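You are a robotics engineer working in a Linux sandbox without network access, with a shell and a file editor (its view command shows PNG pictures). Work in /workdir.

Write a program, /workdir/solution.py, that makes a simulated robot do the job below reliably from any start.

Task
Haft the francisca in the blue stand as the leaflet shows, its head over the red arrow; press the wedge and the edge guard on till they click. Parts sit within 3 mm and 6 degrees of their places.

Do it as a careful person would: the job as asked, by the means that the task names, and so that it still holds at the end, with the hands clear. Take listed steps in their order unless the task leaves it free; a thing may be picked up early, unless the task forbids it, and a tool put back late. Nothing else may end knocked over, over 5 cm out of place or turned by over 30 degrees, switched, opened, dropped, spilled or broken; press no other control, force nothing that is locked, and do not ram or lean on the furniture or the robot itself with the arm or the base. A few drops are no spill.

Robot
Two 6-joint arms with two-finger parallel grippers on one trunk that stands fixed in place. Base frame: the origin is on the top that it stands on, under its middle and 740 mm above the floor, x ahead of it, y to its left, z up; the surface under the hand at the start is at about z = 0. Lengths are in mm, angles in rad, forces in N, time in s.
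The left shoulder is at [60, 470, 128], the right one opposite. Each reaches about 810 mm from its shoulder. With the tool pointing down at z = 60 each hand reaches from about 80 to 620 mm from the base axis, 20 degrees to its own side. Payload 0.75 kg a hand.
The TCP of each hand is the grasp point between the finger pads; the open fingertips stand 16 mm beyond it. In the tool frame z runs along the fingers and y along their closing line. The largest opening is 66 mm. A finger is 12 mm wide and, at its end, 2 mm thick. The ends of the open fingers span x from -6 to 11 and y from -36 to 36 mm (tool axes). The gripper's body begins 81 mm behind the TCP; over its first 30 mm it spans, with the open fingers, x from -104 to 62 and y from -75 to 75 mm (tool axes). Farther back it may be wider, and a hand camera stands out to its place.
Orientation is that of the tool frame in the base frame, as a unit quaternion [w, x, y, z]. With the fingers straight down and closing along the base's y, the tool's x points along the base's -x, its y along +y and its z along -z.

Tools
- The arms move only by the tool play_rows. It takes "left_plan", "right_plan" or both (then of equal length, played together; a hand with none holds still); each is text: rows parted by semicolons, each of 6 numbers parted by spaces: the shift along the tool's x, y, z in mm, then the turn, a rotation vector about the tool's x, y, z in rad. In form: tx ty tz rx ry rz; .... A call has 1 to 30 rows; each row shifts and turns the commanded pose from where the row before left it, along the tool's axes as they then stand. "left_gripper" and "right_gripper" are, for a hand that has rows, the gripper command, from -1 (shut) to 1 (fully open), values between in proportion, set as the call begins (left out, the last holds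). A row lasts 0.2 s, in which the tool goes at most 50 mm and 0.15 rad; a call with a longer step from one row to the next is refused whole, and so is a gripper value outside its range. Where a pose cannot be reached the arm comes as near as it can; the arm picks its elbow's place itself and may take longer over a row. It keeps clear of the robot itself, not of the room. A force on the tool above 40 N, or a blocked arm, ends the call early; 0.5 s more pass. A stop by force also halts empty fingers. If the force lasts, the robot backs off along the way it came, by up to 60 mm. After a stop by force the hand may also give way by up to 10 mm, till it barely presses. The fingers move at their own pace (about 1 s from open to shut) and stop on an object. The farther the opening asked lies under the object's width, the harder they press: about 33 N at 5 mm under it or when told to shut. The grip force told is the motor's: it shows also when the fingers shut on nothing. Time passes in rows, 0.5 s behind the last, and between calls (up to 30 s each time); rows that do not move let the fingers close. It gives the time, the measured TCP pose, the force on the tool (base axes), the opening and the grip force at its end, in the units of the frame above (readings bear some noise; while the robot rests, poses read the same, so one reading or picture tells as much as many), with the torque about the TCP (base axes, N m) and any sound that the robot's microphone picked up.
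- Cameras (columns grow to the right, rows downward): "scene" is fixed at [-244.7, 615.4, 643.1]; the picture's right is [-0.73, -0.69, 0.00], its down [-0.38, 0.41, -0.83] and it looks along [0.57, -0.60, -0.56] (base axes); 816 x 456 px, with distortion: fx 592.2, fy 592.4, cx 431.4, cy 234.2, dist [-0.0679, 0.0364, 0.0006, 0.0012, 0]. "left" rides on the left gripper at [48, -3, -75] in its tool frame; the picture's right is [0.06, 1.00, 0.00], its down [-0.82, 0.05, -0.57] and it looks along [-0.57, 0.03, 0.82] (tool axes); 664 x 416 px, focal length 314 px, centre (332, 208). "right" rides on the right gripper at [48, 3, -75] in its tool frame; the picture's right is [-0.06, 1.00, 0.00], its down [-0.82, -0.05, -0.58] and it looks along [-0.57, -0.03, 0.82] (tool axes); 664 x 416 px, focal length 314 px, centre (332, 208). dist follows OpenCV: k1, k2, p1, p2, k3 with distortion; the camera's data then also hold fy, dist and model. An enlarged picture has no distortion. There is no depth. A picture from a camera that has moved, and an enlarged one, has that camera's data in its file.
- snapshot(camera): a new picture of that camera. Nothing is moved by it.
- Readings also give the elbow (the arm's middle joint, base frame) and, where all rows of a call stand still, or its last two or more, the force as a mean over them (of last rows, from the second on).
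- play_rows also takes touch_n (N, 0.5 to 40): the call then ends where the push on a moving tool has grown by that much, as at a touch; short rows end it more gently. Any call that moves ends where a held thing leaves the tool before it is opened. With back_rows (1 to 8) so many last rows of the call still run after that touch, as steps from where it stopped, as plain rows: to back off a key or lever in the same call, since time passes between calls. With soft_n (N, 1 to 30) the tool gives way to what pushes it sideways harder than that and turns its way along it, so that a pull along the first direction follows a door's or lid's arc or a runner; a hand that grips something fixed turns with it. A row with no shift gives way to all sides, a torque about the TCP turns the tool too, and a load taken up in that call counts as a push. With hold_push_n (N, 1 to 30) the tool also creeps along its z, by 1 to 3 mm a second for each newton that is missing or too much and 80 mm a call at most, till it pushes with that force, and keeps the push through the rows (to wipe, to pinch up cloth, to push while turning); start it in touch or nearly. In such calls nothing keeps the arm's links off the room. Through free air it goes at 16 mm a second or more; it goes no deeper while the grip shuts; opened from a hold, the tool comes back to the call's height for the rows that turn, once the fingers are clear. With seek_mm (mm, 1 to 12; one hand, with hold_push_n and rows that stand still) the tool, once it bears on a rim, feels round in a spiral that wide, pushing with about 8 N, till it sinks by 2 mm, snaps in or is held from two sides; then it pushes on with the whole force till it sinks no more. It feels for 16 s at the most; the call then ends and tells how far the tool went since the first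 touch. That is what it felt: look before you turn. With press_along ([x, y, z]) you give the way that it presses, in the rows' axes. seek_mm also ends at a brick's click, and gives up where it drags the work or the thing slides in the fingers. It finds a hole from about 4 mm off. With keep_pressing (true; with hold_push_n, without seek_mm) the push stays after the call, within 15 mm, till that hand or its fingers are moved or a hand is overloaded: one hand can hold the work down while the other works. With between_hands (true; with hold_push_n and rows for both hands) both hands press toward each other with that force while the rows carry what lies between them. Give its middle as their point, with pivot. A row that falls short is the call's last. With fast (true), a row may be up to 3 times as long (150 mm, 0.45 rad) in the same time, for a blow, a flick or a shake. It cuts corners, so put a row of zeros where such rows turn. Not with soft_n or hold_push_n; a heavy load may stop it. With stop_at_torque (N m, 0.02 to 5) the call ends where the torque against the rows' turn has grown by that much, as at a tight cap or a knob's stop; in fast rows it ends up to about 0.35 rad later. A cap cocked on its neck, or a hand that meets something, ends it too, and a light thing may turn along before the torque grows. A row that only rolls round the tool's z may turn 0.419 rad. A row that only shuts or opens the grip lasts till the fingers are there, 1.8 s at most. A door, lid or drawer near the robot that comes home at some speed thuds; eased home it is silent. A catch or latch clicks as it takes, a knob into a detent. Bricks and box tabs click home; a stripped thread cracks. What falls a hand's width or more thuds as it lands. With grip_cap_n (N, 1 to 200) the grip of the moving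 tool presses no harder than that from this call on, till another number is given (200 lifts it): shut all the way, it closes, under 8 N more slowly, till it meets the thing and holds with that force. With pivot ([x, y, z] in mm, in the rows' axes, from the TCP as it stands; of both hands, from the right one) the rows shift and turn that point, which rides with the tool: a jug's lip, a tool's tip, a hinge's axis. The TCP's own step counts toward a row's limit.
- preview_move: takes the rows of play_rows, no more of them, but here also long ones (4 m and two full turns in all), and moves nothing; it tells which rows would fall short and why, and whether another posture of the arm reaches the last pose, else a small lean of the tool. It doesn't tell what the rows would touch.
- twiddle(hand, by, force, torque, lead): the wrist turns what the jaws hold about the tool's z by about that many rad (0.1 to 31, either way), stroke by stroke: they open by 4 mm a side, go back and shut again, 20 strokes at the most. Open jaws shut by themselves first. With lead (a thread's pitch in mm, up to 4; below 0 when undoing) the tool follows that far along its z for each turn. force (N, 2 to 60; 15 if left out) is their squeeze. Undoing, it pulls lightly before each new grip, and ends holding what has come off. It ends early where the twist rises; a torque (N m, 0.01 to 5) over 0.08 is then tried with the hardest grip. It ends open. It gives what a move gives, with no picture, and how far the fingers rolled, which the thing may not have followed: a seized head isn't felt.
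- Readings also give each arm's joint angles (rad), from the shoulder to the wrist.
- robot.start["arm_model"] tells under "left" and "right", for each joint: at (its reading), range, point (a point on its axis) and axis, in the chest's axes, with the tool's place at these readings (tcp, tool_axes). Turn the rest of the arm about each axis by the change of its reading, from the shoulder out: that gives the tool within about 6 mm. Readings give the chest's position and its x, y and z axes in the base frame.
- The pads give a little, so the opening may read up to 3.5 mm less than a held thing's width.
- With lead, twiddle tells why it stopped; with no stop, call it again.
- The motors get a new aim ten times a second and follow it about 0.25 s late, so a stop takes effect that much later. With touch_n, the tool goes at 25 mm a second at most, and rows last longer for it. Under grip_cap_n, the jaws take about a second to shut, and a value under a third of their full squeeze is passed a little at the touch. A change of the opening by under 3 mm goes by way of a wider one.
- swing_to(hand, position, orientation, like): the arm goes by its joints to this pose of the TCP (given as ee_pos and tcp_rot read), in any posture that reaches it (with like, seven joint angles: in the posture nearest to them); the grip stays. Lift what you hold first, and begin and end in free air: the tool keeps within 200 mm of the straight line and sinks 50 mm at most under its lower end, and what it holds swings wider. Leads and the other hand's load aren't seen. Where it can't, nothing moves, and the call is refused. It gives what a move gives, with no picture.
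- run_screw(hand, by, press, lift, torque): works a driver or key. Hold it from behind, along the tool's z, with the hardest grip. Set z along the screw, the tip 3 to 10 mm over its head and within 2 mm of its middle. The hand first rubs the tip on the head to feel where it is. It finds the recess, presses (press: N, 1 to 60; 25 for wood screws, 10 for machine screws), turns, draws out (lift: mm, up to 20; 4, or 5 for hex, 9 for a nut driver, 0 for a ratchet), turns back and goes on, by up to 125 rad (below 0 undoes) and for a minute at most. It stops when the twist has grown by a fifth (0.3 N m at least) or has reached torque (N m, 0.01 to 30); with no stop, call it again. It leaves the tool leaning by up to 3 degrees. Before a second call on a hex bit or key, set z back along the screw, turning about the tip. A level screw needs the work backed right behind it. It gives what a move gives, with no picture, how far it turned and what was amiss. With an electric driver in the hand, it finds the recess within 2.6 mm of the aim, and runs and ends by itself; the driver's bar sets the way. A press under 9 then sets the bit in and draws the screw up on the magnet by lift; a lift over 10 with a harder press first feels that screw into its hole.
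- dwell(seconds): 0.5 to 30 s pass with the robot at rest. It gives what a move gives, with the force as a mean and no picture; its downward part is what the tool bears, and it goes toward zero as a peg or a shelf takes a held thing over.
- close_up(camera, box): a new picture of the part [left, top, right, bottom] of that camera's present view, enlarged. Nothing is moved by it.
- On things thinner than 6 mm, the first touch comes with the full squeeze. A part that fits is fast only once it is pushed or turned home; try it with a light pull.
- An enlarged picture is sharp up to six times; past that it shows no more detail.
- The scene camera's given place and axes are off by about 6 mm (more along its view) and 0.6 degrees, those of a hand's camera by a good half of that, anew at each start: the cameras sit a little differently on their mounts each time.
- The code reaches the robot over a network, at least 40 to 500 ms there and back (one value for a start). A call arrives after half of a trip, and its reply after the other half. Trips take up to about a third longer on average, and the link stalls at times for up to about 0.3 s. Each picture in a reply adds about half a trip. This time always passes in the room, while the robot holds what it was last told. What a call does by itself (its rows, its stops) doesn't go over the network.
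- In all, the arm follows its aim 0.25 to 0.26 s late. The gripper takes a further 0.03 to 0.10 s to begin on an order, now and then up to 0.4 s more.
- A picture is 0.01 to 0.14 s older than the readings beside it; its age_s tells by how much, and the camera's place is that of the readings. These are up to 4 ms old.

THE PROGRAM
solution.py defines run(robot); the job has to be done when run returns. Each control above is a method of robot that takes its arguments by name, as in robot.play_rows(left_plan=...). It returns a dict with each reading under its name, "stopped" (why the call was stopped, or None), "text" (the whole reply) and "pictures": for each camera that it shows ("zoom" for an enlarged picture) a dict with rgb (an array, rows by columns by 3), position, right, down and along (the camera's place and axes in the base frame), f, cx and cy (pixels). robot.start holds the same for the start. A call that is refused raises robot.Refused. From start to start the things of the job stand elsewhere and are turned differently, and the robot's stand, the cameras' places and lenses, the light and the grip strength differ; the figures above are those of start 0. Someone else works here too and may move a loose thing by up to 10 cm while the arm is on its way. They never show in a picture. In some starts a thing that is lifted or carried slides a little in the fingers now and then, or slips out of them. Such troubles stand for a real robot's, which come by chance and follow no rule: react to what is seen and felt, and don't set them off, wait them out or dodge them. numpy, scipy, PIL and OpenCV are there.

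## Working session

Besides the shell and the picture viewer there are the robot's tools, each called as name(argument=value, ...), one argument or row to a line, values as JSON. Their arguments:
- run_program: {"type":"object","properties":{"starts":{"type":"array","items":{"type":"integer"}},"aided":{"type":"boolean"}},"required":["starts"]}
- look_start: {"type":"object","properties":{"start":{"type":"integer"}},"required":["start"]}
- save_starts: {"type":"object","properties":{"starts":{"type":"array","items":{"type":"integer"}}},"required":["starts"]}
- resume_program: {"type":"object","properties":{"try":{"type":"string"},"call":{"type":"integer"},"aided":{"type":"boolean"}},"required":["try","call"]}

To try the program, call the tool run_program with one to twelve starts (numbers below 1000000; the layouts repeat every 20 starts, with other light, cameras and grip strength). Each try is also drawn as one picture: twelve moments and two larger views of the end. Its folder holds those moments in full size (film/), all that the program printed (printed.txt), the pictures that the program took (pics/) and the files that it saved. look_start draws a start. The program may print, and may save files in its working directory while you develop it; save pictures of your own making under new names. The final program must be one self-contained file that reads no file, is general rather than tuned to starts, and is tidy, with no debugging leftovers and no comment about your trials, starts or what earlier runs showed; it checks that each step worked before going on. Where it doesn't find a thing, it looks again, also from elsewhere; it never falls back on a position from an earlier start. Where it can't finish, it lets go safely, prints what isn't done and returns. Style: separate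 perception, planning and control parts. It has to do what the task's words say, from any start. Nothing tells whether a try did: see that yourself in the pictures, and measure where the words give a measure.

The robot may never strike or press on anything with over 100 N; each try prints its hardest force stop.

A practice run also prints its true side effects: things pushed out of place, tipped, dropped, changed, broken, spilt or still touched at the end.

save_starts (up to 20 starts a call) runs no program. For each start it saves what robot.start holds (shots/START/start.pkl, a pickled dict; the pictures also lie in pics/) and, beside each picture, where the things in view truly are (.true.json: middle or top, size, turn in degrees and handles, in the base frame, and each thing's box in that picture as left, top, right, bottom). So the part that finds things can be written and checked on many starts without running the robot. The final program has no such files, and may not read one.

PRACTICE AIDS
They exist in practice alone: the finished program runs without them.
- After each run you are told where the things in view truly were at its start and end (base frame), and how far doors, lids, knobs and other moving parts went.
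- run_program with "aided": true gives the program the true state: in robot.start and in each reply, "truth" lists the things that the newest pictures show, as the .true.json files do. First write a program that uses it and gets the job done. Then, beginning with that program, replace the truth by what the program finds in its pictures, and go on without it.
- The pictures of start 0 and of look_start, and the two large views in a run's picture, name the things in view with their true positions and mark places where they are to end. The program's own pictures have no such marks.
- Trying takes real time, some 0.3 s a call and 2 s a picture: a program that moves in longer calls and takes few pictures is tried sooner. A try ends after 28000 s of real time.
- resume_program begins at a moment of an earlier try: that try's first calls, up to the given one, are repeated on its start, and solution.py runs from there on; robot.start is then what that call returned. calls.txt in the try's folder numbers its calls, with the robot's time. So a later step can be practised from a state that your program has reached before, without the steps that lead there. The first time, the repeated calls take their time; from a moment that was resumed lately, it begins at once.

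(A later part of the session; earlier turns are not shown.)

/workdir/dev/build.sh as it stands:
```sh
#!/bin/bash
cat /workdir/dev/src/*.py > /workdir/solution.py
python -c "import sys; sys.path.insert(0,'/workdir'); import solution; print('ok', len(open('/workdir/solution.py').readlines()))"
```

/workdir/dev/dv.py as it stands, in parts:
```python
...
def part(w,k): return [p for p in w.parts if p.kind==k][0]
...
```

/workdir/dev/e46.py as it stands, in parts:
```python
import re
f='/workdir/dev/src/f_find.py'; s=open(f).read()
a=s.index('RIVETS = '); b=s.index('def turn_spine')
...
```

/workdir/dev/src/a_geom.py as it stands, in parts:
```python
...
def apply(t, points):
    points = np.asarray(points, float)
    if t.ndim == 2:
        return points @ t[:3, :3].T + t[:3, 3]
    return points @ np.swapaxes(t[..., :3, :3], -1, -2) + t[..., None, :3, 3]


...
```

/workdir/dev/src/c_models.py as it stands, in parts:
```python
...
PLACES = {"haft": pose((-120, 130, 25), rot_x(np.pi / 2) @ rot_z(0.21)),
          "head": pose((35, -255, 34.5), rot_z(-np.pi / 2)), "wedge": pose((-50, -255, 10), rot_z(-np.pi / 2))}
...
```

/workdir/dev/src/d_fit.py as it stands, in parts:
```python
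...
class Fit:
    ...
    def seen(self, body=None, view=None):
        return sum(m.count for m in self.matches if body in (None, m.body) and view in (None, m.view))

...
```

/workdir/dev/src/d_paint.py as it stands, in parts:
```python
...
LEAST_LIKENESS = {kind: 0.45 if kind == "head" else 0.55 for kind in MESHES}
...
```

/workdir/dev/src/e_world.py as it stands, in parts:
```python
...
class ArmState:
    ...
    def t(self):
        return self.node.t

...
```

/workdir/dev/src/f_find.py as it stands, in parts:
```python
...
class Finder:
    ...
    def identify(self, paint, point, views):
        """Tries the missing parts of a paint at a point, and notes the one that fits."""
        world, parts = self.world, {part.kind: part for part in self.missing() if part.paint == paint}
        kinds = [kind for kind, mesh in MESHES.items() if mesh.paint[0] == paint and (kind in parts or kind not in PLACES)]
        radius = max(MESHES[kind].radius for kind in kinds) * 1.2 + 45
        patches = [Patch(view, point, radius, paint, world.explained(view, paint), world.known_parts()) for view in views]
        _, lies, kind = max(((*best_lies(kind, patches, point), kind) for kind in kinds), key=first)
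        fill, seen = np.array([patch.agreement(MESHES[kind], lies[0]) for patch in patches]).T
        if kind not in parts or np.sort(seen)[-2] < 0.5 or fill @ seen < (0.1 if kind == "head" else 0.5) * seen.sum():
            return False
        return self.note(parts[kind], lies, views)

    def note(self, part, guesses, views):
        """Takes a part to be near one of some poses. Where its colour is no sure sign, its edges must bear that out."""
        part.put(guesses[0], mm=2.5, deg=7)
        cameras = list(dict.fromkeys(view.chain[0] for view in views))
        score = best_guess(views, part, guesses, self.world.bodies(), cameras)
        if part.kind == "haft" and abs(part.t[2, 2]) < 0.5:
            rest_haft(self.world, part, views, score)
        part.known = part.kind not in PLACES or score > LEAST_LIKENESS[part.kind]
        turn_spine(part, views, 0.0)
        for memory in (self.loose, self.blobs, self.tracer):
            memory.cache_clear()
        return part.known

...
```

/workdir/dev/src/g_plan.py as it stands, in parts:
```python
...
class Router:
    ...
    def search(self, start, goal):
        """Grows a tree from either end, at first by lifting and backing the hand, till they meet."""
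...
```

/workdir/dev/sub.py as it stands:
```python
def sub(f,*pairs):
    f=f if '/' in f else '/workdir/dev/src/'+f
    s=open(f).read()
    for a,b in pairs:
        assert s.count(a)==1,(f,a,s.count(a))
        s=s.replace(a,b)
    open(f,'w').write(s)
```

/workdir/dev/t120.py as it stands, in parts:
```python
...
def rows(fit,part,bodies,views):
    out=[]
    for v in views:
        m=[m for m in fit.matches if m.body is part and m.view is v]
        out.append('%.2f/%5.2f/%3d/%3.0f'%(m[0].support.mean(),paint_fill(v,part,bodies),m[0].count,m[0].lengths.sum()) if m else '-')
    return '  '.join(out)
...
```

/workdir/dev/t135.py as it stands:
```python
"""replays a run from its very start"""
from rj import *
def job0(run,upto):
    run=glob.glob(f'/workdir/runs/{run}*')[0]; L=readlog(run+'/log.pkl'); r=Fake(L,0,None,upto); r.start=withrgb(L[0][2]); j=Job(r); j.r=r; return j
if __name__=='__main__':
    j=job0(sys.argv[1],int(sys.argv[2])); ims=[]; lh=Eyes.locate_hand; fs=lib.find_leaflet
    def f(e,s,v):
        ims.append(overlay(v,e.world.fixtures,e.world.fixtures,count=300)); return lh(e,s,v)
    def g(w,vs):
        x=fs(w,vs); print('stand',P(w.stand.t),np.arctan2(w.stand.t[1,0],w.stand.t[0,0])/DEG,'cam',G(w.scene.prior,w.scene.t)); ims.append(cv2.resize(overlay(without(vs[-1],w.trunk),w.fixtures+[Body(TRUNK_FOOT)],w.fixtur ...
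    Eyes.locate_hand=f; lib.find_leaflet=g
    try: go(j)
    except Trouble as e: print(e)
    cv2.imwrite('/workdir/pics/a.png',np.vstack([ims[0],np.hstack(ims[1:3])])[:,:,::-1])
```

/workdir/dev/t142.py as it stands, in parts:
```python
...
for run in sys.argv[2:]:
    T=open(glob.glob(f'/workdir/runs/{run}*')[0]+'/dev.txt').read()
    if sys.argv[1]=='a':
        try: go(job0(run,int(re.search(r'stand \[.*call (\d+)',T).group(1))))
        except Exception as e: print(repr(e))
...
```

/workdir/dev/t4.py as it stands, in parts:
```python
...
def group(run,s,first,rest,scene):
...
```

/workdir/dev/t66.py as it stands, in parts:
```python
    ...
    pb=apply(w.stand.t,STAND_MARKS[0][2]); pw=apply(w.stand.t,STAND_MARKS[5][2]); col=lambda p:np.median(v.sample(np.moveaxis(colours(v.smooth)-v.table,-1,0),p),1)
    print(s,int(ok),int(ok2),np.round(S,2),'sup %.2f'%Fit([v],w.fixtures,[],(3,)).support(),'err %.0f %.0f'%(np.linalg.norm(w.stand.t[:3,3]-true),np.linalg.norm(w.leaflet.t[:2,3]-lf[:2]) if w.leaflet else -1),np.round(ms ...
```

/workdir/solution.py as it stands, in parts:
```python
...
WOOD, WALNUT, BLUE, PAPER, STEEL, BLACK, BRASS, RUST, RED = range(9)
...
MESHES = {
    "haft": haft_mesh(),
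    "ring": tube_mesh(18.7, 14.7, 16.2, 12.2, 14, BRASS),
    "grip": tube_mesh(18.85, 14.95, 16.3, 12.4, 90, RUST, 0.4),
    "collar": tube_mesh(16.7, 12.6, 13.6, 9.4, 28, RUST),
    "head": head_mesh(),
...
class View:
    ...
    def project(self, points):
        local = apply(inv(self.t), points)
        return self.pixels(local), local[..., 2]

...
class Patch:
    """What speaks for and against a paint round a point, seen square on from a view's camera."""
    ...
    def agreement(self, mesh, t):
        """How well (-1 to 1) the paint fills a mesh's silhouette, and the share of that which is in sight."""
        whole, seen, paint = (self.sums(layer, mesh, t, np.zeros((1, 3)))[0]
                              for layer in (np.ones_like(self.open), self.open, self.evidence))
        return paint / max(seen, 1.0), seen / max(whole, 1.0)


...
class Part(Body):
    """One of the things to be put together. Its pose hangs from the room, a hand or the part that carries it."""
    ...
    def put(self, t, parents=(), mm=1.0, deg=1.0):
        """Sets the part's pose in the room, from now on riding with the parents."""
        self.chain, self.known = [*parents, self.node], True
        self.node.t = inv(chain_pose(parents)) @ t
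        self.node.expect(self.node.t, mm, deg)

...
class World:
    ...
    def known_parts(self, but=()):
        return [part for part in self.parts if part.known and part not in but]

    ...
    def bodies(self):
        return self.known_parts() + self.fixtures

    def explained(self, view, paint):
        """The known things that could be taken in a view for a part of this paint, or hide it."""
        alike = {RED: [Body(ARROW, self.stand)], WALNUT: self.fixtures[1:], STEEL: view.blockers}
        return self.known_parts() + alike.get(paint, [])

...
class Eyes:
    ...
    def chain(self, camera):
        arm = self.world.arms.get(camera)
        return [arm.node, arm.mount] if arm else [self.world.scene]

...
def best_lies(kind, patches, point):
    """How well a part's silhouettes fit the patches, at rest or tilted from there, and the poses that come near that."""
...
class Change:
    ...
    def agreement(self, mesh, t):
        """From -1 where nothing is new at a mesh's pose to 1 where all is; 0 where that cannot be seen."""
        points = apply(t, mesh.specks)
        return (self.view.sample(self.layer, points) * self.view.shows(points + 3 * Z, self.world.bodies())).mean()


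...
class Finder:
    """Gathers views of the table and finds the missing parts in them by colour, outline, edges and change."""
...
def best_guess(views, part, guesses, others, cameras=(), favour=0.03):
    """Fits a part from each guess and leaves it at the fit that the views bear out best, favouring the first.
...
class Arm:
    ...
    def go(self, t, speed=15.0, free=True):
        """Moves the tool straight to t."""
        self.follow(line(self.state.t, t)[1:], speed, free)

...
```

```bash
cd /workdir/dev; cmp ../solution.py good_066.py && echo same; cat > t146.py <<'E'
"""why identify rejects the ring on the arrow"""
from t135 import *
j=job0(sys.argv[1],int(sys.argv[2])); idf=Finder.identify; rows=[]
COL=np.uint8([[200,170,110],[90,60,40],[40,60,200],[255,255,255],[150,150,160],[0,0,0],[255,255,0],[255,120,0],[255,0,0]])
def f(s,paint,point,views):
    if paint==BRASS and np.linalg.norm(point[:2]-[263,-36])<12:
        w=s.world; radius=MESHES['ring'].radius*1.2+45
        ps=[Patch(v,point,radius,paint,w.explained(v,paint),w.known_parts()) for v in views]
        sc,lies=best_lies('ring',ps,point); ag=np.array([p.agreement(MESHES['ring'],lies[0]) for p in ps]).T
        tp=Part('ring',None,None,None); tp.put(lies[0],mm=2.5,deg=7); cams=list(dict.fromkeys(v.chain[0] for v in views))
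        L=best_guess(views,tp,lies,w.bodies(),cams)
        print(P(lies[0]),'up %.2f'%lies[0][2,2],'fill',ag[0].round(2),'seen',ag[1].round(2),'mean %.2f'%(ag[0]@ag[1]/ag[1].sum()),'L %.2f'%L,P(tp.t),flush=True)
        ims=[]
        for v in views:
            px,d=v.project(point); h=int(30*v.f/d); c=tuple(map(float,px))
            pm=np.uint8(np.tensordot(np.float32(v.paints),np.float32(COL),(0,0)).clip(0,255))
            ims+=[cv2.resize(cv2.getRectSubPix(np.ascontiguousarray(x),(2*h,2*h),c),(150,150)) for x in (v.rgb,pm)]
        rows.append(np.hstack(ims+[0*ims[0]]*(8-len(ims))))
        if len(rows)==3: raise Stop
    return idf(s,paint,point,views)
Finder.identify=f
try: go(j)
except Trouble as e: print(e)
cv2.imwrite('/workdir/pics/a.png',np.vstack(rows)[:,:,::-1])
E
timeout 250 python t146.py 065_start389 107
```

```text
same
[262.8 -35.4  14. ] up 1.00 fill [0.48 0.51 0.45 0.32] seen [0.95 0.96 0.93 0.93] mean 0.44 L 0.82 [261.7 -33.2  17.5]
[261.8 -35.7  16. ] up 1.00 fill [0.45 0.52 0.44 0.31] seen [0.96 0.97 0.93 0.94] mean 0.43 L 0.82 [261.5 -33.3  17.8]
[262.2 -36.7  14. ] up 1.00 fill [0.46 0.52 0.44 0.32] seen [0.95 0.97 0.93 0.94] mean 0.44 L 0.88 [261.2 -33.3  18.3]
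```

View /workdir/pics/a.png

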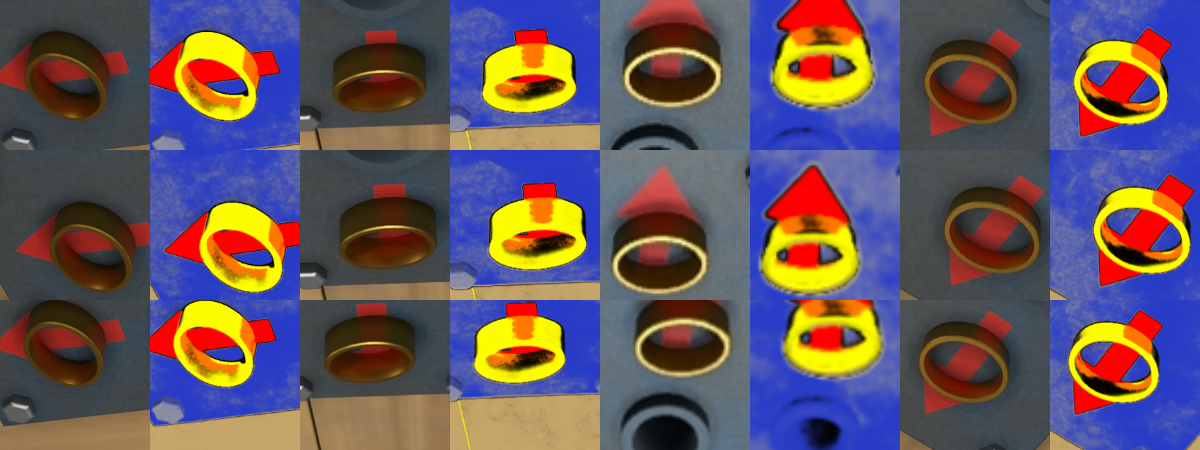

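```bash
cd /workdir/dev; grep -n "\.note(" src/*.py; cat > e48.py <<'E'
from sub import sub
sub('f_find.py',
('''fill @ seen < (0.1 if kind == "head" else 0.5) * seen.sum():
            return False
        return self.note(parts[kind], lies, views)

    def note(self, part, guesses, views):
''','''fill @ seen < (0.1 if kind == "head" else 0.2) * seen.sum():
            return False
        return self.note(parts[kind], lies, views, faint=kind != "head" and fill @ seen < 0.5 * seen.sum())

    def note(self, part, guesses, views, faint=False):
'''),
('''        part.known = part.kind not in PLACES or score > LEAST_LIKENESS[part.kind]
''','''        if faint or part.kind in PLACES:
            part.known = score > LEAST_LIKENESS[part.kind] + 0.13 * faint
'''))
E
python e48.py; cat > t147.py <<'E'
"""faint finds in logged surveys"""
from t135 import *
import re
nt=Finder.note; bg=lib.best_guess; S=[0]
def b(*a,**k): S[0]=bg(*a,**k); return S[0]
lib.best_guess=b
def f(s,part,g,views,faint=False):
    x=nt(s,part,g,views,faint)
    if faint:
        c=apply(part.t,part.mesh.middle); d=min(np.linalg.norm(c-t['centre']) for l in j.r.L[:j.r.n+1] if l[2] for t in l[2].get('truth',[]) if part.kind==t['name'].split()[-1])
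        print(run,part.kind,c.round(),'L %.2f'%S[0],x,'err %.0f'%d,flush=True); part.known=False; return False
    return x
Finder.note=f
for run in sys.argv[1:]:
    T=open(glob.glob(f'/workdir/runs/{run}*')[0]+'/dev.txt').read(); m=re.search(r'stand \[.*call (\d+)',T)
    try: j=job0(run,min(int(m.group(1)),50)); go(j)
    except Exception as e: print(run,repr(e))
    print(run,'done',flush=True)
E
(timeout 130 python t147.py 065_start389 065_start378 064_start370 063_start362 064_start363 065_start380 2>&1 | grep -v diverged) & (timeout 130 python t147.py 065_start375 064_start371 063_start346 063_start352 064_start373 064_start367 2>&1 | grep -v diverged); wait
```

```text
src/f_find.py:311:        return self.note(parts[kind], lies, views)
src/f_find.py:379:        if score > need and self.note(part, [t], views):
src/k_control.py:67:                self.note(self.robot.swing_to(hand=self.side, position=t[:3, 3].tolist(), orientation=[w, x, y, z],
src/k_control.py:73:        reply = self.note(self.robot.play_rows(**{"%s_%s" % (self.side, name): order for name, order in orders.items()}))
065_start389 ring [262. -33.  17.] L 0.82 True err 4
065_start389 ring [261. -33.  18.] L 0.88 True err 5
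065_start389 ring [262. -33.  18.] L 0.82 True err 4
065_start389 ring [261. -33.  18.] L 0.88 True err 5
065_start389 ring [261. -33.  18.] L 0.88 True err 5
065_start389 ring [261. -35.  17.] L 0.89 True err 3
065_start389 done
065_start378 done
064_start370 done
063_start362 done
065_start375 done
064_start371 done
063_start346 done
```

```bash
cd /workdir/dev; ./build.sh; python lint.py; diff ../solution.py good_066.py
```

```text
ok 3072
125
1539c1539
<         if kind not in parts or np.sort(seen)[-2] < 0.5 or fill @ seen < (0.1 if kind == "head" else 0.2) * seen.sum():
---
>         if kind not in parts or np.sort(seen)[-2] < 0.5 or fill @ seen < (0.1 if kind == "head" else 0.5) * seen.sum():
1541c1541
<         return self.note(parts[kind], lies, views, faint=kind != "head" and fill @ seen < 0.5 * seen.sum())
---
>         return self.note(parts[kind], lies, views)
1543c1543
<     def note(self, part, guesses, views, faint=False):
---
>     def note(self, part, guesses, views):
1550,1551c1550
<         if faint or part.kind in PLACES:
<             part.known = score > LEAST_LIKENESS[part.kind] + 0.13 * faint
---
>         part.known = part.kind not in PLACES or score > LEAST_LIKENESS[part.kind]
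```

run_program(
  starts=[509,516,517,518,519,529,549,524],
)

```text
start 509: the program ran to its end; ended at 960 s after 511 calls; force stops 0; side effects: none; picture: runs/068_start509/film.png
truly, at the start (base frame, mm): short hickory haft middle [145.0, 4.0, 25.0], turned 0.0 degrees; brass grip ring middle [368.0, 162.0, 7.0], turned 30.0 degrees; leather grip middle [37.0, 220.0, 45.0], turned -42.0 degrees; brass grip ring middle [263.0, -36.0, 15.0], turned 12.0 degrees; copper collar middle [205.0, 140.0, 14.0], turned 179.0 degrees; blunt francisca head middle [300.0, -274.0, 73.0], turned 91.0 degrees; walnut wedge middle [215.0, -225.0, 32.0], turned -90.0 degrees; red leather edge guard middle [156.0, -341.0, 21.0], turned -127.0 degrees; leaflet middle [514.0, 290.0, 133.0], turned -90.0 degrees
truly, at the end (base frame, mm): short hickory haft middle [265.0, 28.0, 112.0], turned 90.0 degrees; brass grip ring middle [265.0, 27.0, 135.0], turned 90.0 degrees; leather grip middle [265.0, 28.0, 83.0], turned 89.0 degrees; brass grip ring middle [265.0, 29.0, 31.0], turned -89.0 degrees; copper collar middle [265.0, 26.0, 205.0], turned 90.0 degrees; blunt francisca head middle [264.0, -24.0, 257.0], turned 85.0 degrees; walnut wedge middle [265.0, 25.0, 265.0], turned -91.0 degrees; red leather edge guard middle [264.0, -91.0, 254.0], turned 74.0 degrees; leaflet middle [514.0, 290.0, 133.0], turned -90.0 degrees
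Trouble: the ring does not go home
Trouble: the right arm was stopped: out of reach
The francisca is hafted.

start 516: the program ran to its end; ended at 800 s after 457 calls; force stops 0; side effects: none; picture: runs/068_start516/film.png
truly, at the start (base frame, mm): short hickory haft middle [95.0, -46.0, 25.0], turned 0.0 degrees; brass grip ring middle [318.0, -5.0, 7.0], turned 105.0 degrees; leather grip middle [196.0, 389.0, 15.0], turned 174.0 degrees; brass grip ring middle [172.0, 64.0, 7.0], turned 58.0 degrees; copper collar middle [136.0, -117.0, 12.0], turned -88.0 degrees; blunt francisca head middle [250.0, -324.0, 73.0], turned 91.0 degrees; walnut wedge middle [164.0, -275.0, 32.0], turned -90.0 degrees; red leather edge guard middle [397.0, -88.0, 14.0], turned -66.0 degrees; leaflet middle [430.0, 292.0, 133.0], turned -81.0 degrees
truly, at the end (base frame, mm): short hickory haft middle [215.0, -22.0, 112.0], turned -90.0 degrees; brass grip ring middle [215.0, -20.0, 31.0], turned 90.0 degrees; leather grip middle [215.0, -22.0, 83.0], turned -90.0 degrees; brass grip ring middle [215.0, -23.0, 135.0], turned 88.0 degrees; copper collar middle [216.0, -24.0, 205.0], turned -91.0 degrees; blunt francisca head middle [217.0, -74.0, 257.0], turned 103.0 degrees; walnut wedge middle [216.0, -25.0, 265.0], turned 90.0 degrees; red leather edge guard middle [219.0, -141.0, 254.0], turned -56.0 degrees; leaflet middle [430.0, 292.0, 133.0], turned -81.0 degrees
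Trouble: the right arm was stopped: stopped in row 7 (right hand): the held thing left the tool; the commanded pose is now the measured one
The francisca is hafted.

start 517: the program ran to its end; ended at 1794 s after 670 calls; force stops 0; side effects: none; picture: runs/068_start517/film.png
truly, at the start (base frame, mm): short hickory haft middle [195.0, 54.0, 25.0], turned 0.0 degrees; brass grip ring middle [85.0, 136.0, 7.0], turned 163.0 degrees; leather grip middle [471.0, 25.0, 45.0], turned -91.0 degrees; brass grip ring middle [310.0, 297.0, 17.0], turned -62.0 degrees; copper collar middle [83.0, 245.0, 14.0], turned -19.0 degrees; blunt francisca head middle [350.0, -224.0, 73.0], turned 91.0 degrees; walnut wedge middle [265.0, -175.0, 32.0], turned -90.0 degrees; red leather edge guard middle [157.0, -257.0, 14.0], turned 134.0 degrees; leaflet middle [542.0, 405.0, 133.0], turned -91.0 degrees
truly, at the end (base frame, mm): short hickory haft middle [315.0, 80.0, 112.0], turned 92.0 degrees; brass grip ring middle [306.0, 91.0, 256.0], turned 67.0 degrees; leather grip middle [315.0, 80.0, 83.0], turned -88.0 degrees; brass grip ring middle [315.0, 80.0, 31.0], turned -90.0 degrees; copper collar middle [83.0, 245.0, 14.0], turned -19.0 degrees; blunt francisca head middle [350.0, -224.0, 73.0], turned 91.0 degrees; walnut wedge middle [265.0, -175.0, 32.0], turned -90.0 degrees; red leather edge guard middle [157.0, -257.0, 14.0], turned 134.0 degrees; leaflet middle [542.0, 405.0, 133.0], turned -91.0 degrees
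Trouble: the haft does not lie in the fingers as it should
Trouble: the haft was put down aslant
Trouble: the ring is not where it was thought to be
Trouble: the right arm was stopped: stopped in row 10 (right hand): the held thing left the tool; the commanded pose is now the measured one
Trouble: the left arm was stopped: stopped in row 5 (left hand): the held thing left the tool; the commanded pose is now the measured one
Trouble: the ring is not to be seen in its place
Trouble: the ring is not to be seen in its place
Trouble: cannot find the ring
Trouble: cannot find the ring
Trouble: cannot find the ring
Trouble: cannot find the ring
Trouble: cannot find the ring
Not done: ring, collar, head, wedge, guard

start 518: the program ran to its end; ended at 753 s after 417 calls; force stops 0; side effects: none; picture: runs/068_start518/film.png
truly, at the start (base frame, mm): short hickory haft middle [195.0, 4.0, 25.0], turned 0.0 degrees; brass grip ring middle [332.0, 358.0, 17.0], turned -122.0 degrees; leather grip middle [339.0, 140.0, 24.0], turned 13.0 degrees; brass grip ring middle [84.0, 237.0, 7.0], turned -70.0 degrees; copper collar middle [374.0, 176.0, 24.0], turned -147.0 degrees; blunt francisca head middle [350.0, -274.0, 73.0], turned 91.0 degrees; walnut wedge middle [264.0, -225.0, 32.0], turned -90.0 degrees; red leather edge guard middle [338.0, -455.0, 14.0], turned 177.0 degrees; leaflet middle [554.0, 250.0, 133.0], turned -90.0 degrees
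truly, at the end (base frame, mm): short hickory haft middle [315.0, 28.0, 112.0], turned 90.0 degrees; brass grip ring middle [315.0, 27.0, 135.0], turned 91.0 degrees; leather grip middle [315.0, 28.0, 83.0], turned -91.0 degrees; brass grip ring middle [315.0, 29.0, 31.0], turned 92.0 degrees; copper collar middle [315.0, 26.0, 205.0], turned -93.0 degrees; blunt francisca head middle [314.0, -24.0, 257.0], turned 84.0 degrees; walnut wedge middle [315.0, 25.0, 265.0], turned -91.0 degrees; red leather edge guard middle [313.0, -91.0, 254.0], turned -93.0 degrees; leaflet middle [554.0, 250.0, 133.0], turned -90.0 degrees
Trouble: the grip is not where it was thought to be
The francisca is hafted.

start 519: the program ran to its end; ended at 844 s after 493 calls; force stops 0; side effects: none; picture: runs/068_start519/film.png
truly, at the start (base frame, mm): short hickory haft middle [245.0, 54.0, 25.0], turned 0.0 degrees; brass grip ring middle [529.0, -10.0, 7.0], turned 50.0 degrees; leather grip middle [322.0, 231.0, 55.0], turned -155.0 degrees; brass grip ring middle [139.0, 289.0, 7.0], turned -80.0 degrees; copper collar middle [187.0, 113.0, 14.0], turned 95.0 degrees; blunt francisca head middle [400.0, -224.0, 73.0], turned 91.0 degrees; walnut wedge middle [315.0, -175.0, 32.0], turned -90.0 degrees; red leather edge guard middle [246.0, -295.0, 8.0], turned 113.0 degrees; leaflet middle [546.0, 380.0, 133.0], turned -92.0 degrees
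truly, at the end (base frame, mm): short hickory haft middle [365.0, 78.0, 112.0], turned 90.0 degrees; brass grip ring middle [366.0, 77.0, 135.0], turned 89.0 degrees; leather grip middle [365.0, 78.0, 83.0], turned 91.0 degrees; brass grip ring middle [365.0, 79.0, 31.0], turned 91.0 degrees; copper collar middle [365.0, 76.0, 205.0], turned 89.0 degrees; blunt francisca head middle [365.0, 26.0, 257.0], turned 92.0 degrees; walnut wedge middle [365.0, 75.0, 265.0], turned -90.0 degrees; red leather edge guard middle [365.0, -41.0, 254.0], turned -84.0 degrees; leaflet middle [546.0, 380.0, 133.0], turned -92.0 degrees
Trouble: the right arm was stopped: stopped in row 16 (right hand): the held thing left the tool; the commanded pose is now the measured one
The francisca is hafted.

start 529: the program ran to its end; ended at 827 s after 480 calls; force stops 0; side effects: none; picture: runs/068_start529/film.png
truly, at the start (base frame, mm): short hickory haft middle [145.0, 4.0, 25.0], turned 0.0 degrees; brass grip ring middle [368.0, 162.0, 7.0], turned 30.0 degrees; leather grip middle [37.0, 220.0, 45.0], turned -42.0 degrees; brass grip ring middle [263.0, -36.0, 15.0], turned 12.0 degrees; copper collar middle [205.0, 140.0, 14.0], turned 179.0 degrees; blunt francisca head middle [300.0, -274.0, 73.0], turned 91.0 degrees; walnut wedge middle [215.0, -225.0, 32.0], turned -90.0 degrees; red leather edge guard middle [156.0, -341.0, 21.0], turned -127.0 degrees; leaflet middle [514.0, 290.0, 133.0], turned -90.0 degrees
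truly, at the end (base frame, mm): short hickory haft middle [265.0, 28.0, 112.0], turned 90.0 degrees; brass grip ring middle [265.0, 27.0, 135.0], turned 91.0 degrees; leather grip middle [265.0, 28.0, 83.0], turned 93.0 degrees; brass grip ring middle [265.0, 30.0, 31.0], turned -91.0 degrees; copper collar middle [265.0, 26.0, 205.0], turned 88.0 degrees; blunt francisca head middle [264.0, -24.0, 257.0], turned 87.0 degrees; walnut wedge middle [265.0, 25.0, 265.0], turned -92.0 degrees; red leather edge guard middle [264.0, -91.0, 254.0], turned 96.0 degrees; leaflet middle [514.0, 290.0, 133.0], turned -90.0 degrees
Trouble: the right arm was stopped: stopped in row 10 (right hand): the held thing left the tool; the commanded pose is now the measured one
Trouble: the ring is not where it was thought to be
The francisca is hafted.

start 549: the program ran to its end; ended at 747 s after 401 calls; force stops 0; side effects: none; picture: runs/068_start549/film.png
truly, at the start (base frame, mm): short hickory haft middle [145.0, 4.0, 25.0], turned 0.0 degrees; brass grip ring middle [368.0, 162.0, 7.0], turned 30.0 degrees; leather grip middle [37.0, 220.0, 45.0], turned -42.0 degrees; brass grip ring middle [263.0, -36.0, 15.0], turned 12.0 degrees; copper collar middle [205.0, 140.0, 14.0], turned 179.0 degrees; blunt francisca head middle [300.0, -274.0, 73.0], turned 91.0 degrees; walnut wedge middle [215.0, -225.0, 32.0], turned -90.0 degrees; red leather edge guard middle [156.0, -341.0, 21.0], turned -127.0 degrees; leaflet middle [514.0, 290.0, 133.0], turned -90.0 degrees
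truly, at the end (base frame, mm): short hickory haft middle [265.0, 28.0, 112.0], turned 90.0 degrees; brass grip ring middle [265.0, 27.0, 135.0], turned 92.0 degrees; leather grip middle [265.0, 28.0, 83.0], turned -88.0 degrees; brass grip ring middle [265.0, 29.0, 31.0], turned -90.0 degrees; copper collar middle [265.0, 26.0, 205.0], turned -91.0 degrees; blunt francisca head middle [265.0, -24.0, 257.0], turned 91.0 degrees; walnut wedge middle [265.0, 25.0, 265.0], turned -92.0 degrees; red leather edge guard middle [264.0, -91.0, 254.0], turned 79.0 degrees; leaflet middle [514.0, 290.0, 133.0], turned -90.0 degrees
Trouble: the collar is not where it was thought to be
The francisca is hafted.

start 524: the program ran to its end; ended at 1014 s after 466 calls; force stops 0; side effects: none; picture: runs/068_start524/film.png
truly, at the start (base frame, mm): short hickory haft middle [145.0, 4.0, 25.0], turned 0.0 degrees; brass grip ring middle [367.0, -36.0, 7.0], turned -82.0 degrees; leather grip middle [448.0, 18.0, 45.0], turned -118.0 degrees; brass grip ring middle [353.0, 249.0, 14.0], turned -84.0 degrees; copper collar middle [356.0, -93.0, 14.0], turned 52.0 degrees; blunt francisca head middle [300.0, -274.0, 73.0], turned 91.0 degrees; walnut wedge middle [214.0, -225.0, 32.0], turned -90.0 degrees; red leather edge guard middle [240.0, -391.0, 22.0], turned 68.0 degrees; leaflet middle [490.0, 281.0, 133.0], turned -90.0 degrees
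truly, at the end (base frame, mm): short hickory haft middle [265.0, 28.0, 112.0], turned 90.0 degrees; brass grip ring middle [265.0, 28.0, 135.0], turned -92.0 degrees; leather grip middle [265.0, 28.0, 83.0], turned -89.0 degrees; brass grip ring middle [265.0, 29.0, 31.0], turned -91.0 degrees; copper collar middle [265.0, 26.0, 205.0], turned -91.0 degrees; blunt francisca head middle [265.0, -24.0, 257.0], turned 88.0 degrees; walnut wedge middle [265.0, 25.0, 265.0], turned -91.0 degrees; red leather edge guard middle [264.0, -91.0, 254.0], turned 89.0 degrees; leaflet middle [491.0, 281.0, 133.0], turned -90.0 degrees
Trouble: the ring has slipped out of the fingers
Trouble: the ring is not where it was thought to be
Trouble: the ring is not where it was thought to be
Trouble: the ring is not where it was thought to be
The francisca is hafted.
```

```bash
ls -la /workdir/solution.py; md5sum /workdir/solution.py; ls /workdir
```

```text
-rw-r--r-- 1 agent agent 153544 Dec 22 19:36 /workdir/solution.py
a9af46ad0f28b7108e12b7fee6318fc1  /workdir/solution.py
dev
pics
runs
shots
solution.py
start0
```

run_program(
  starts=[521,522,523,525,526,527,528,530],
)

```text
start 521: the program ran to its end; ended at 787 s after 430 calls; force stops 0; side effects: none; picture: runs/069_start521/film.png
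truly, at the start (base frame, mm): short hickory haft middle [245.0, 4.0, 25.0], turned 0.0 degrees; brass grip ring middle [486.0, 27.0, 7.0], turned 13.0 degrees; leather grip middle [311.0, 241.0, 55.0], turned -40.0 degrees; brass grip ring middle [473.0, 345.0, 7.0], turned 144.0 degrees; copper collar middle [417.0, 129.0, 14.0], turned 43.0 degrees; blunt francisca head middle [400.0, -274.0, 73.0], turned 91.0 degrees; walnut wedge middle [315.0, -225.0, 32.0], turned -90.0 degrees; red leather edge guard middle [442.0, -46.0, 19.0], turned -24.0 degrees; leaflet middle [614.0, 290.0, 133.0], turned -90.0 degrees
truly, at the end (base frame, mm): short hickory haft middle [365.0, 28.0, 112.0], turned 90.0 degrees; leather grip middle [365.0, 28.0, 83.0], turned -90.0 degrees; brass grip ring middle [365.0, 27.0, 135.0], turned 91.0 degrees; copper collar middle [365.0, 26.0, 205.0], turned 90.0 degrees; blunt francisca head middle [365.0, -24.0, 257.0], turned 92.0 degrees; walnut wedge middle [365.0, 25.0, 265.0], turned -92.0 degrees; red leather edge guard middle [366.0, -91.0, 254.0], turned -69.0 degrees; leaflet middle [614.0, 290.0, 133.0], turned -90.0 degrees
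Trouble: the guard is not where it was thought to be
The francisca is hafted.

start 522: the program ran to its end; ended at 636 s after 399 calls; force stops 0; side effects: none; picture: runs/069_start522/film.png
truly, at the start (base frame, mm): short hickory haft middle [195.0, 54.0, 25.0], turned 0.0 degrees; brass grip ring middle [213.0, 253.0, 7.0], turned 121.0 degrees; leather grip middle [319.0, 168.0, 19.0], turned -33.0 degrees; brass grip ring middle [254.0, 89.0, 12.0], turned -11.0 degrees; copper collar middle [267.0, 36.0, 22.0], turned 34.0 degrees; blunt francisca head middle [350.0, -224.0, 73.0], turned 91.0 degrees; walnut wedge middle [265.0, -175.0, 32.0], turned -90.0 degrees; red leather edge guard middle [147.0, -265.0, 14.0], turned 86.0 degrees; leaflet middle [517.0, 294.0, 133.0], turned -93.0 degrees
truly, at the end (base frame, mm): short hickory haft middle [315.0, 78.0, 112.0], turned 90.0 degrees; brass grip ring middle [315.0, 79.0, 31.0], turned 93.0 degrees; leather grip middle [315.0, 78.0, 83.0], turned -88.0 degrees; brass grip ring middle [315.0, 77.0, 135.0], turned 90.0 degrees; copper collar middle [315.0, 76.0, 205.0], turned -88.0 degrees; blunt francisca head middle [314.0, 26.0, 257.0], turned 83.0 degrees; walnut wedge middle [315.0, 75.0, 265.0], turned -89.0 degrees; red leather edge guard middle [314.0, -41.0, 254.0], turned -94.0 degrees; leaflet middle [517.0, 294.0, 133.0], turned -93.0 degrees
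Trouble: the grip is not where it was thought to be
The francisca is hafted.

start 523: the program ran to its end; ended at 753 s after 424 calls; force stops 0; side effects: none; picture: runs/069_start523/film.png
truly, at the start (base frame, mm): short hickory haft middle [145.0, -46.0, 25.0], turned 0.0 degrees; brass grip ring middle [404.0, -132.0, 7.0], turned -31.0 degrees; leather grip middle [355.0, -48.0, 45.0], turned 3.0 degrees; brass grip ring middle [123.0, 197.0, 7.0], turned 158.0 degrees; copper collar middle [58.0, 182.0, 14.0], turned 43.0 degrees; blunt francisca head middle [300.0, -324.0, 73.0], turned 91.0 degrees; walnut wedge middle [214.0, -275.0, 32.0], turned -90.0 degrees; red leather edge guard middle [97.0, -302.0, 14.0], turned -6.0 degrees; leaflet middle [469.0, 259.0, 133.0], turned -87.0 degrees
truly, at the end (base frame, mm): short hickory haft middle [265.0, -22.0, 112.0], turned 90.0 degrees; brass grip ring middle [265.0, -21.0, 31.0], turned -90.0 degrees; leather grip middle [265.0, -22.0, 83.0], turned -90.0 degrees; brass grip ring middle [265.0, -23.0, 135.0], turned 90.0 degrees; copper collar middle [265.0, -24.0, 205.0], turned 90.0 degrees; blunt francisca head middle [264.0, -74.0, 257.0], turned 83.0 degrees; walnut wedge middle [264.0, -25.0, 265.0], turned -89.0 degrees; red leather edge guard middle [263.0, -141.0, 254.0], turned 81.0 degrees; leaflet middle [469.0, 259.0, 133.0], turned -87.0 degrees
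Trouble: the ring is not where it was thought to be
The francisca is hafted.

start 525: the program ran to its end; ended at 798 s after 396 calls; force stops 0; side effects: none; picture: runs/069_start525/film.png
truly, at the start (base frame, mm): short hickory haft middle [245.0, 4.0, 25.0], turned 0.0 degrees; brass grip ring middle [220.0, 201.0, 7.0], turned 168.0 degrees; leather grip middle [518.0, 18.0, 45.0], turned -123.0 degrees; brass grip ring middle [462.0, 155.0, 7.0], turned -82.0 degrees; copper collar middle [366.0, 436.0, 14.0], turned 147.0 degrees; blunt francisca head middle [400.0, -274.0, 73.0], turned 91.0 degrees; walnut wedge middle [314.0, -225.0, 32.0], turned -90.0 degrees; red leather edge guard middle [233.0, -374.0, 14.0], turned 90.0 degrees; leaflet middle [595.0, 277.0, 133.0], turned -90.0 degrees
truly, at the end (base frame, mm): short hickory haft middle [365.0, 28.0, 112.0], turned 90.0 degrees; brass grip ring middle [365.0, 29.0, 31.0], turned -89.0 degrees; leather grip middle [365.0, 28.0, 83.0], turned -90.0 degrees; brass grip ring middle [365.0, 27.0, 135.0], turned -91.0 degrees; copper collar middle [365.0, 26.0, 205.0], turned -92.0 degrees; blunt francisca head middle [365.0, -24.0, 257.0], turned 86.0 degrees; walnut wedge middle [365.0, 25.0, 265.0], turned -92.0 degrees; red leather edge guard middle [364.0, -91.0, 254.0], turned 97.0 degrees; leaflet middle [595.0, 277.0, 133.0], turned -90.0 degrees
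Trouble: the ring is not where it was thought to be
The francisca is hafted.

start 526: the program ran to its end; ended at 921 s after 428 calls; force stops 0; side effects: none; picture: runs/069_start526/film.png
truly, at the start (base frame, mm): short hickory haft middle [195.0, -46.0, 25.0], turned 0.0 degrees; brass grip ring middle [322.0, -76.0, 15.0], turned 121.0 degrees; leather grip middle [428.0, 16.0, 15.0], turned 99.0 degrees; brass grip ring middle [268.0, 78.0, 7.0], turned 1.0 degrees; copper collar middle [63.0, 89.0, 14.0], turned 4.0 degrees; blunt francisca head middle [350.0, -324.0, 73.0], turned 91.0 degrees; walnut wedge middle [264.0, -275.0, 32.0], turned -90.0 degrees; red leather edge guard middle [483.0, -117.0, 14.0], turned -74.0 degrees; leaflet middle [545.0, 307.0, 133.0], turned -95.0 degrees
truly, at the end (base frame, mm): short hickory haft middle [315.0, -22.0, 112.0], turned 90.0 degrees; brass grip ring middle [315.0, -20.0, 31.0], turned 90.0 degrees; leather grip middle [315.0, -22.0, 83.0], turned -89.0 degrees; brass grip ring middle [315.0, -23.0, 135.0], turned -93.0 degrees; copper collar middle [315.0, -24.0, 205.0], turned 89.0 degrees; blunt francisca head middle [314.0, -74.0, 257.0], turned 81.0 degrees; walnut wedge middle [315.0, -25.0, 265.0], turned -91.0 degrees; red leather edge guard middle [312.0, -141.0, 254.0], turned -95.0 degrees; leaflet middle [545.0, 307.0, 133.0], turned -95.0 degrees
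The francisca is hafted.

start 527: the program ran to its end; ended at 1014 s after 464 calls; force stops 0; side effects: none; picture: runs/069_start527/film.png
truly, at the start (base frame, mm): short hickory haft middle [95.0, -46.0, 25.0], turned 0.0 degrees; brass grip ring middle [88.0, 324.0, 7.0], turned -33.0 degrees; leather grip middle [63.0, 252.0, 45.0], turned -164.0 degrees; brass grip ring middle [213.0, 202.0, 17.0], turned 115.0 degrees; copper collar middle [238.0, -89.0, 22.0], turned 146.0 degrees; blunt francisca head middle [250.0, -324.0, 73.0], turned 91.0 degrees; walnut wedge middle [164.0, -275.0, 32.0], turned -90.0 degrees; red leather edge guard middle [204.0, -207.0, 14.0], turned 6.0 degrees; leaflet middle [410.0, 190.0, 133.0], turned -97.0 degrees
truly, at the end (base frame, mm): short hickory haft middle [215.0, -22.0, 112.0], turned 90.0 degrees; brass grip ring middle [215.0, -20.0, 31.0], turned 90.0 degrees; leather grip middle [215.0, -22.0, 83.0], turned -92.0 degrees; brass grip ring middle [215.0, -23.0, 135.0], turned 90.0 degrees; copper collar middle [215.0, -24.0, 205.0], turned 86.0 degrees; blunt francisca head middle [215.0, -74.0, 257.0], turned 91.0 degrees; walnut wedge middle [215.0, -25.0, 265.0], turned 89.0 degrees; red leather edge guard middle [215.0, -141.0, 254.0], turned 101.0 degrees; leaflet middle [410.0, 190.0, 133.0], turned -97.0 degrees
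The francisca is hafted.

start 528: the program ran to its end; ended at 988 s after 496 calls; force stops 0; side effects: none; picture: runs/069_start528/film.png
truly, at the start (base frame, mm): short hickory haft middle [95.0, -46.0, 25.0], turned 0.0 degrees; brass grip ring middle [323.0, 224.0, 7.0], turned 153.0 degrees; leather grip middle [318.0, 12.0, 45.0], turned -129.0 degrees; brass grip ring middle [87.0, 236.0, 7.0], turned -142.0 degrees; copper collar middle [155.0, 358.0, 14.0], turned -13.0 degrees; blunt francisca head middle [250.0, -324.0, 73.0], turned 91.0 degrees; walnut wedge middle [164.0, -275.0, 32.0], turned -90.0 degrees; red leather edge guard middle [338.0, -93.0, 14.0], turned 105.0 degrees; leaflet middle [464.0, 240.0, 133.0], turned -90.0 degrees
truly, at the end (base frame, mm): short hickory haft middle [215.0, -22.0, 112.0], turned -90.0 degrees; brass grip ring middle [215.0, -23.0, 135.0], turned 90.0 degrees; leather grip middle [215.0, -22.0, 83.0], turned -91.0 degrees; brass grip ring middle [215.0, -21.0, 31.0], turned 89.0 degrees; copper collar middle [216.0, -24.0, 205.0], turned 90.0 degrees; blunt francisca head middle [215.0, -74.0, 257.0], turned 89.0 degrees; walnut wedge middle [215.0, -25.0, 265.0], turned 89.0 degrees; red leather edge guard middle [214.0, -141.0, 254.0], turned 95.0 degrees; leaflet middle [464.0, 240.0, 133.0], turned -90.0 degrees
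Trouble: the left arm was stopped: stopped in row 10 (left hand): the held thing left the tool; the commanded pose is now the measured one
Trouble: the collar has slipped out of the fingers
The francisca is hafted.

start 530: the program ran to its end; ended at 697 s after 410 calls; force stops 0; side effects: none; picture: runs/069_start530/film.png
truly, at the start (base frame, mm): short hickory haft middle [95.0, -46.0, 25.0], turned 0.0 degrees; brass grip ring middle [167.0, 85.0, 7.0], turned -40.0 degrees; leather grip middle [187.0, 313.0, 55.0], turned -174.0 degrees; brass grip ring middle [229.0, 177.0, 17.0], turned -141.0 degrees; copper collar middle [228.0, 55.0, 18.0], turned -80.0 degrees; blunt francisca head middle [250.0, -324.0, 73.0], turned 91.0 degrees; walnut wedge middle [164.0, -275.0, 32.0], turned -90.0 degrees; red leather edge guard middle [196.0, -126.0, 22.0], turned -127.0 degrees; leaflet middle [407.0, 303.0, 133.0], turned -80.0 degrees
truly, at the end (base frame, mm): short hickory haft middle [215.0, -22.0, 112.0], turned -90.0 degrees; brass grip ring middle [215.0, -23.0, 135.0], turned -91.0 degrees; leather grip middle [215.0, -22.0, 83.0], turned 91.0 degrees; brass grip ring middle [215.0, -21.0, 31.0], turned 91.0 degrees; copper collar middle [215.0, -24.0, 205.0], turned -90.0 degrees; blunt francisca head middle [215.0, -74.0, 257.0], turned 86.0 degrees; walnut wedge middle [215.0, -25.0, 265.0], turned 91.0 degrees; red leather edge guard middle [215.0, -141.0, 254.0], turned -89.0 degrees; leaflet middle [407.0, 303.0, 133.0], turned -80.0 degrees
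Trouble: the left arm was stopped: stopped in row 9 (left hand): the held thing left the tool; the commanded pose is now the measured one
Trouble: the ring is not where it was thought to be
The francisca is hafted.
```

```bash
md5sum /workdir/solution.py; cd /workdir/runs; ls 069_start521 069_start521/film; for s in 521 522 523 525 526 527 528 530; do echo "== $s"; grep -i -o -E "click[a-z]*|thud[a-z]*" 069_start$s/calls.txt | sort | uniq -c; done; echo; cat 068_start517/printed.txt
```

```text
a9af46ad0f28b7108e12b7fee6318fc1  /workdir/solution.py
069_start521:
calls.txt
film
film.png
pics
printed.txt
solution.py

069_start521/film:
00_0s.png
01_24s.png
02_47s.png
03_96s.png
04_148s.png
05_209s.png
06_260s.png
07_365s.png
08_510s.png
09_636s.png
10_710s.png
11_787s.png
== 521
== 522
== 523
== 525
== 526
== 527
== 528
== 530

Trouble: the haft does not lie in the fingers as it should
Trouble: the haft was put down aslant
Trouble: the ring is not where it was thought to be
Trouble: the right arm was stopped: stopped in row 10 (right hand): the held thing left the tool; the commanded pose is now the measured one
Trouble: the left arm was stopped: stopped in row 5 (left hand): the held thing left the tool; the commanded pose is now the measured one
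Trouble: the ring is not to be seen in its place
Trouble: the ring is not to be seen in its place
Trouble: cannot find the ring
Trouble: cannot find the ring
Trouble: cannot find the ring
Trouble: cannot find the ring
Trouble: cannot find the ring
Not done: ring, collar, head, wedge, guard
```

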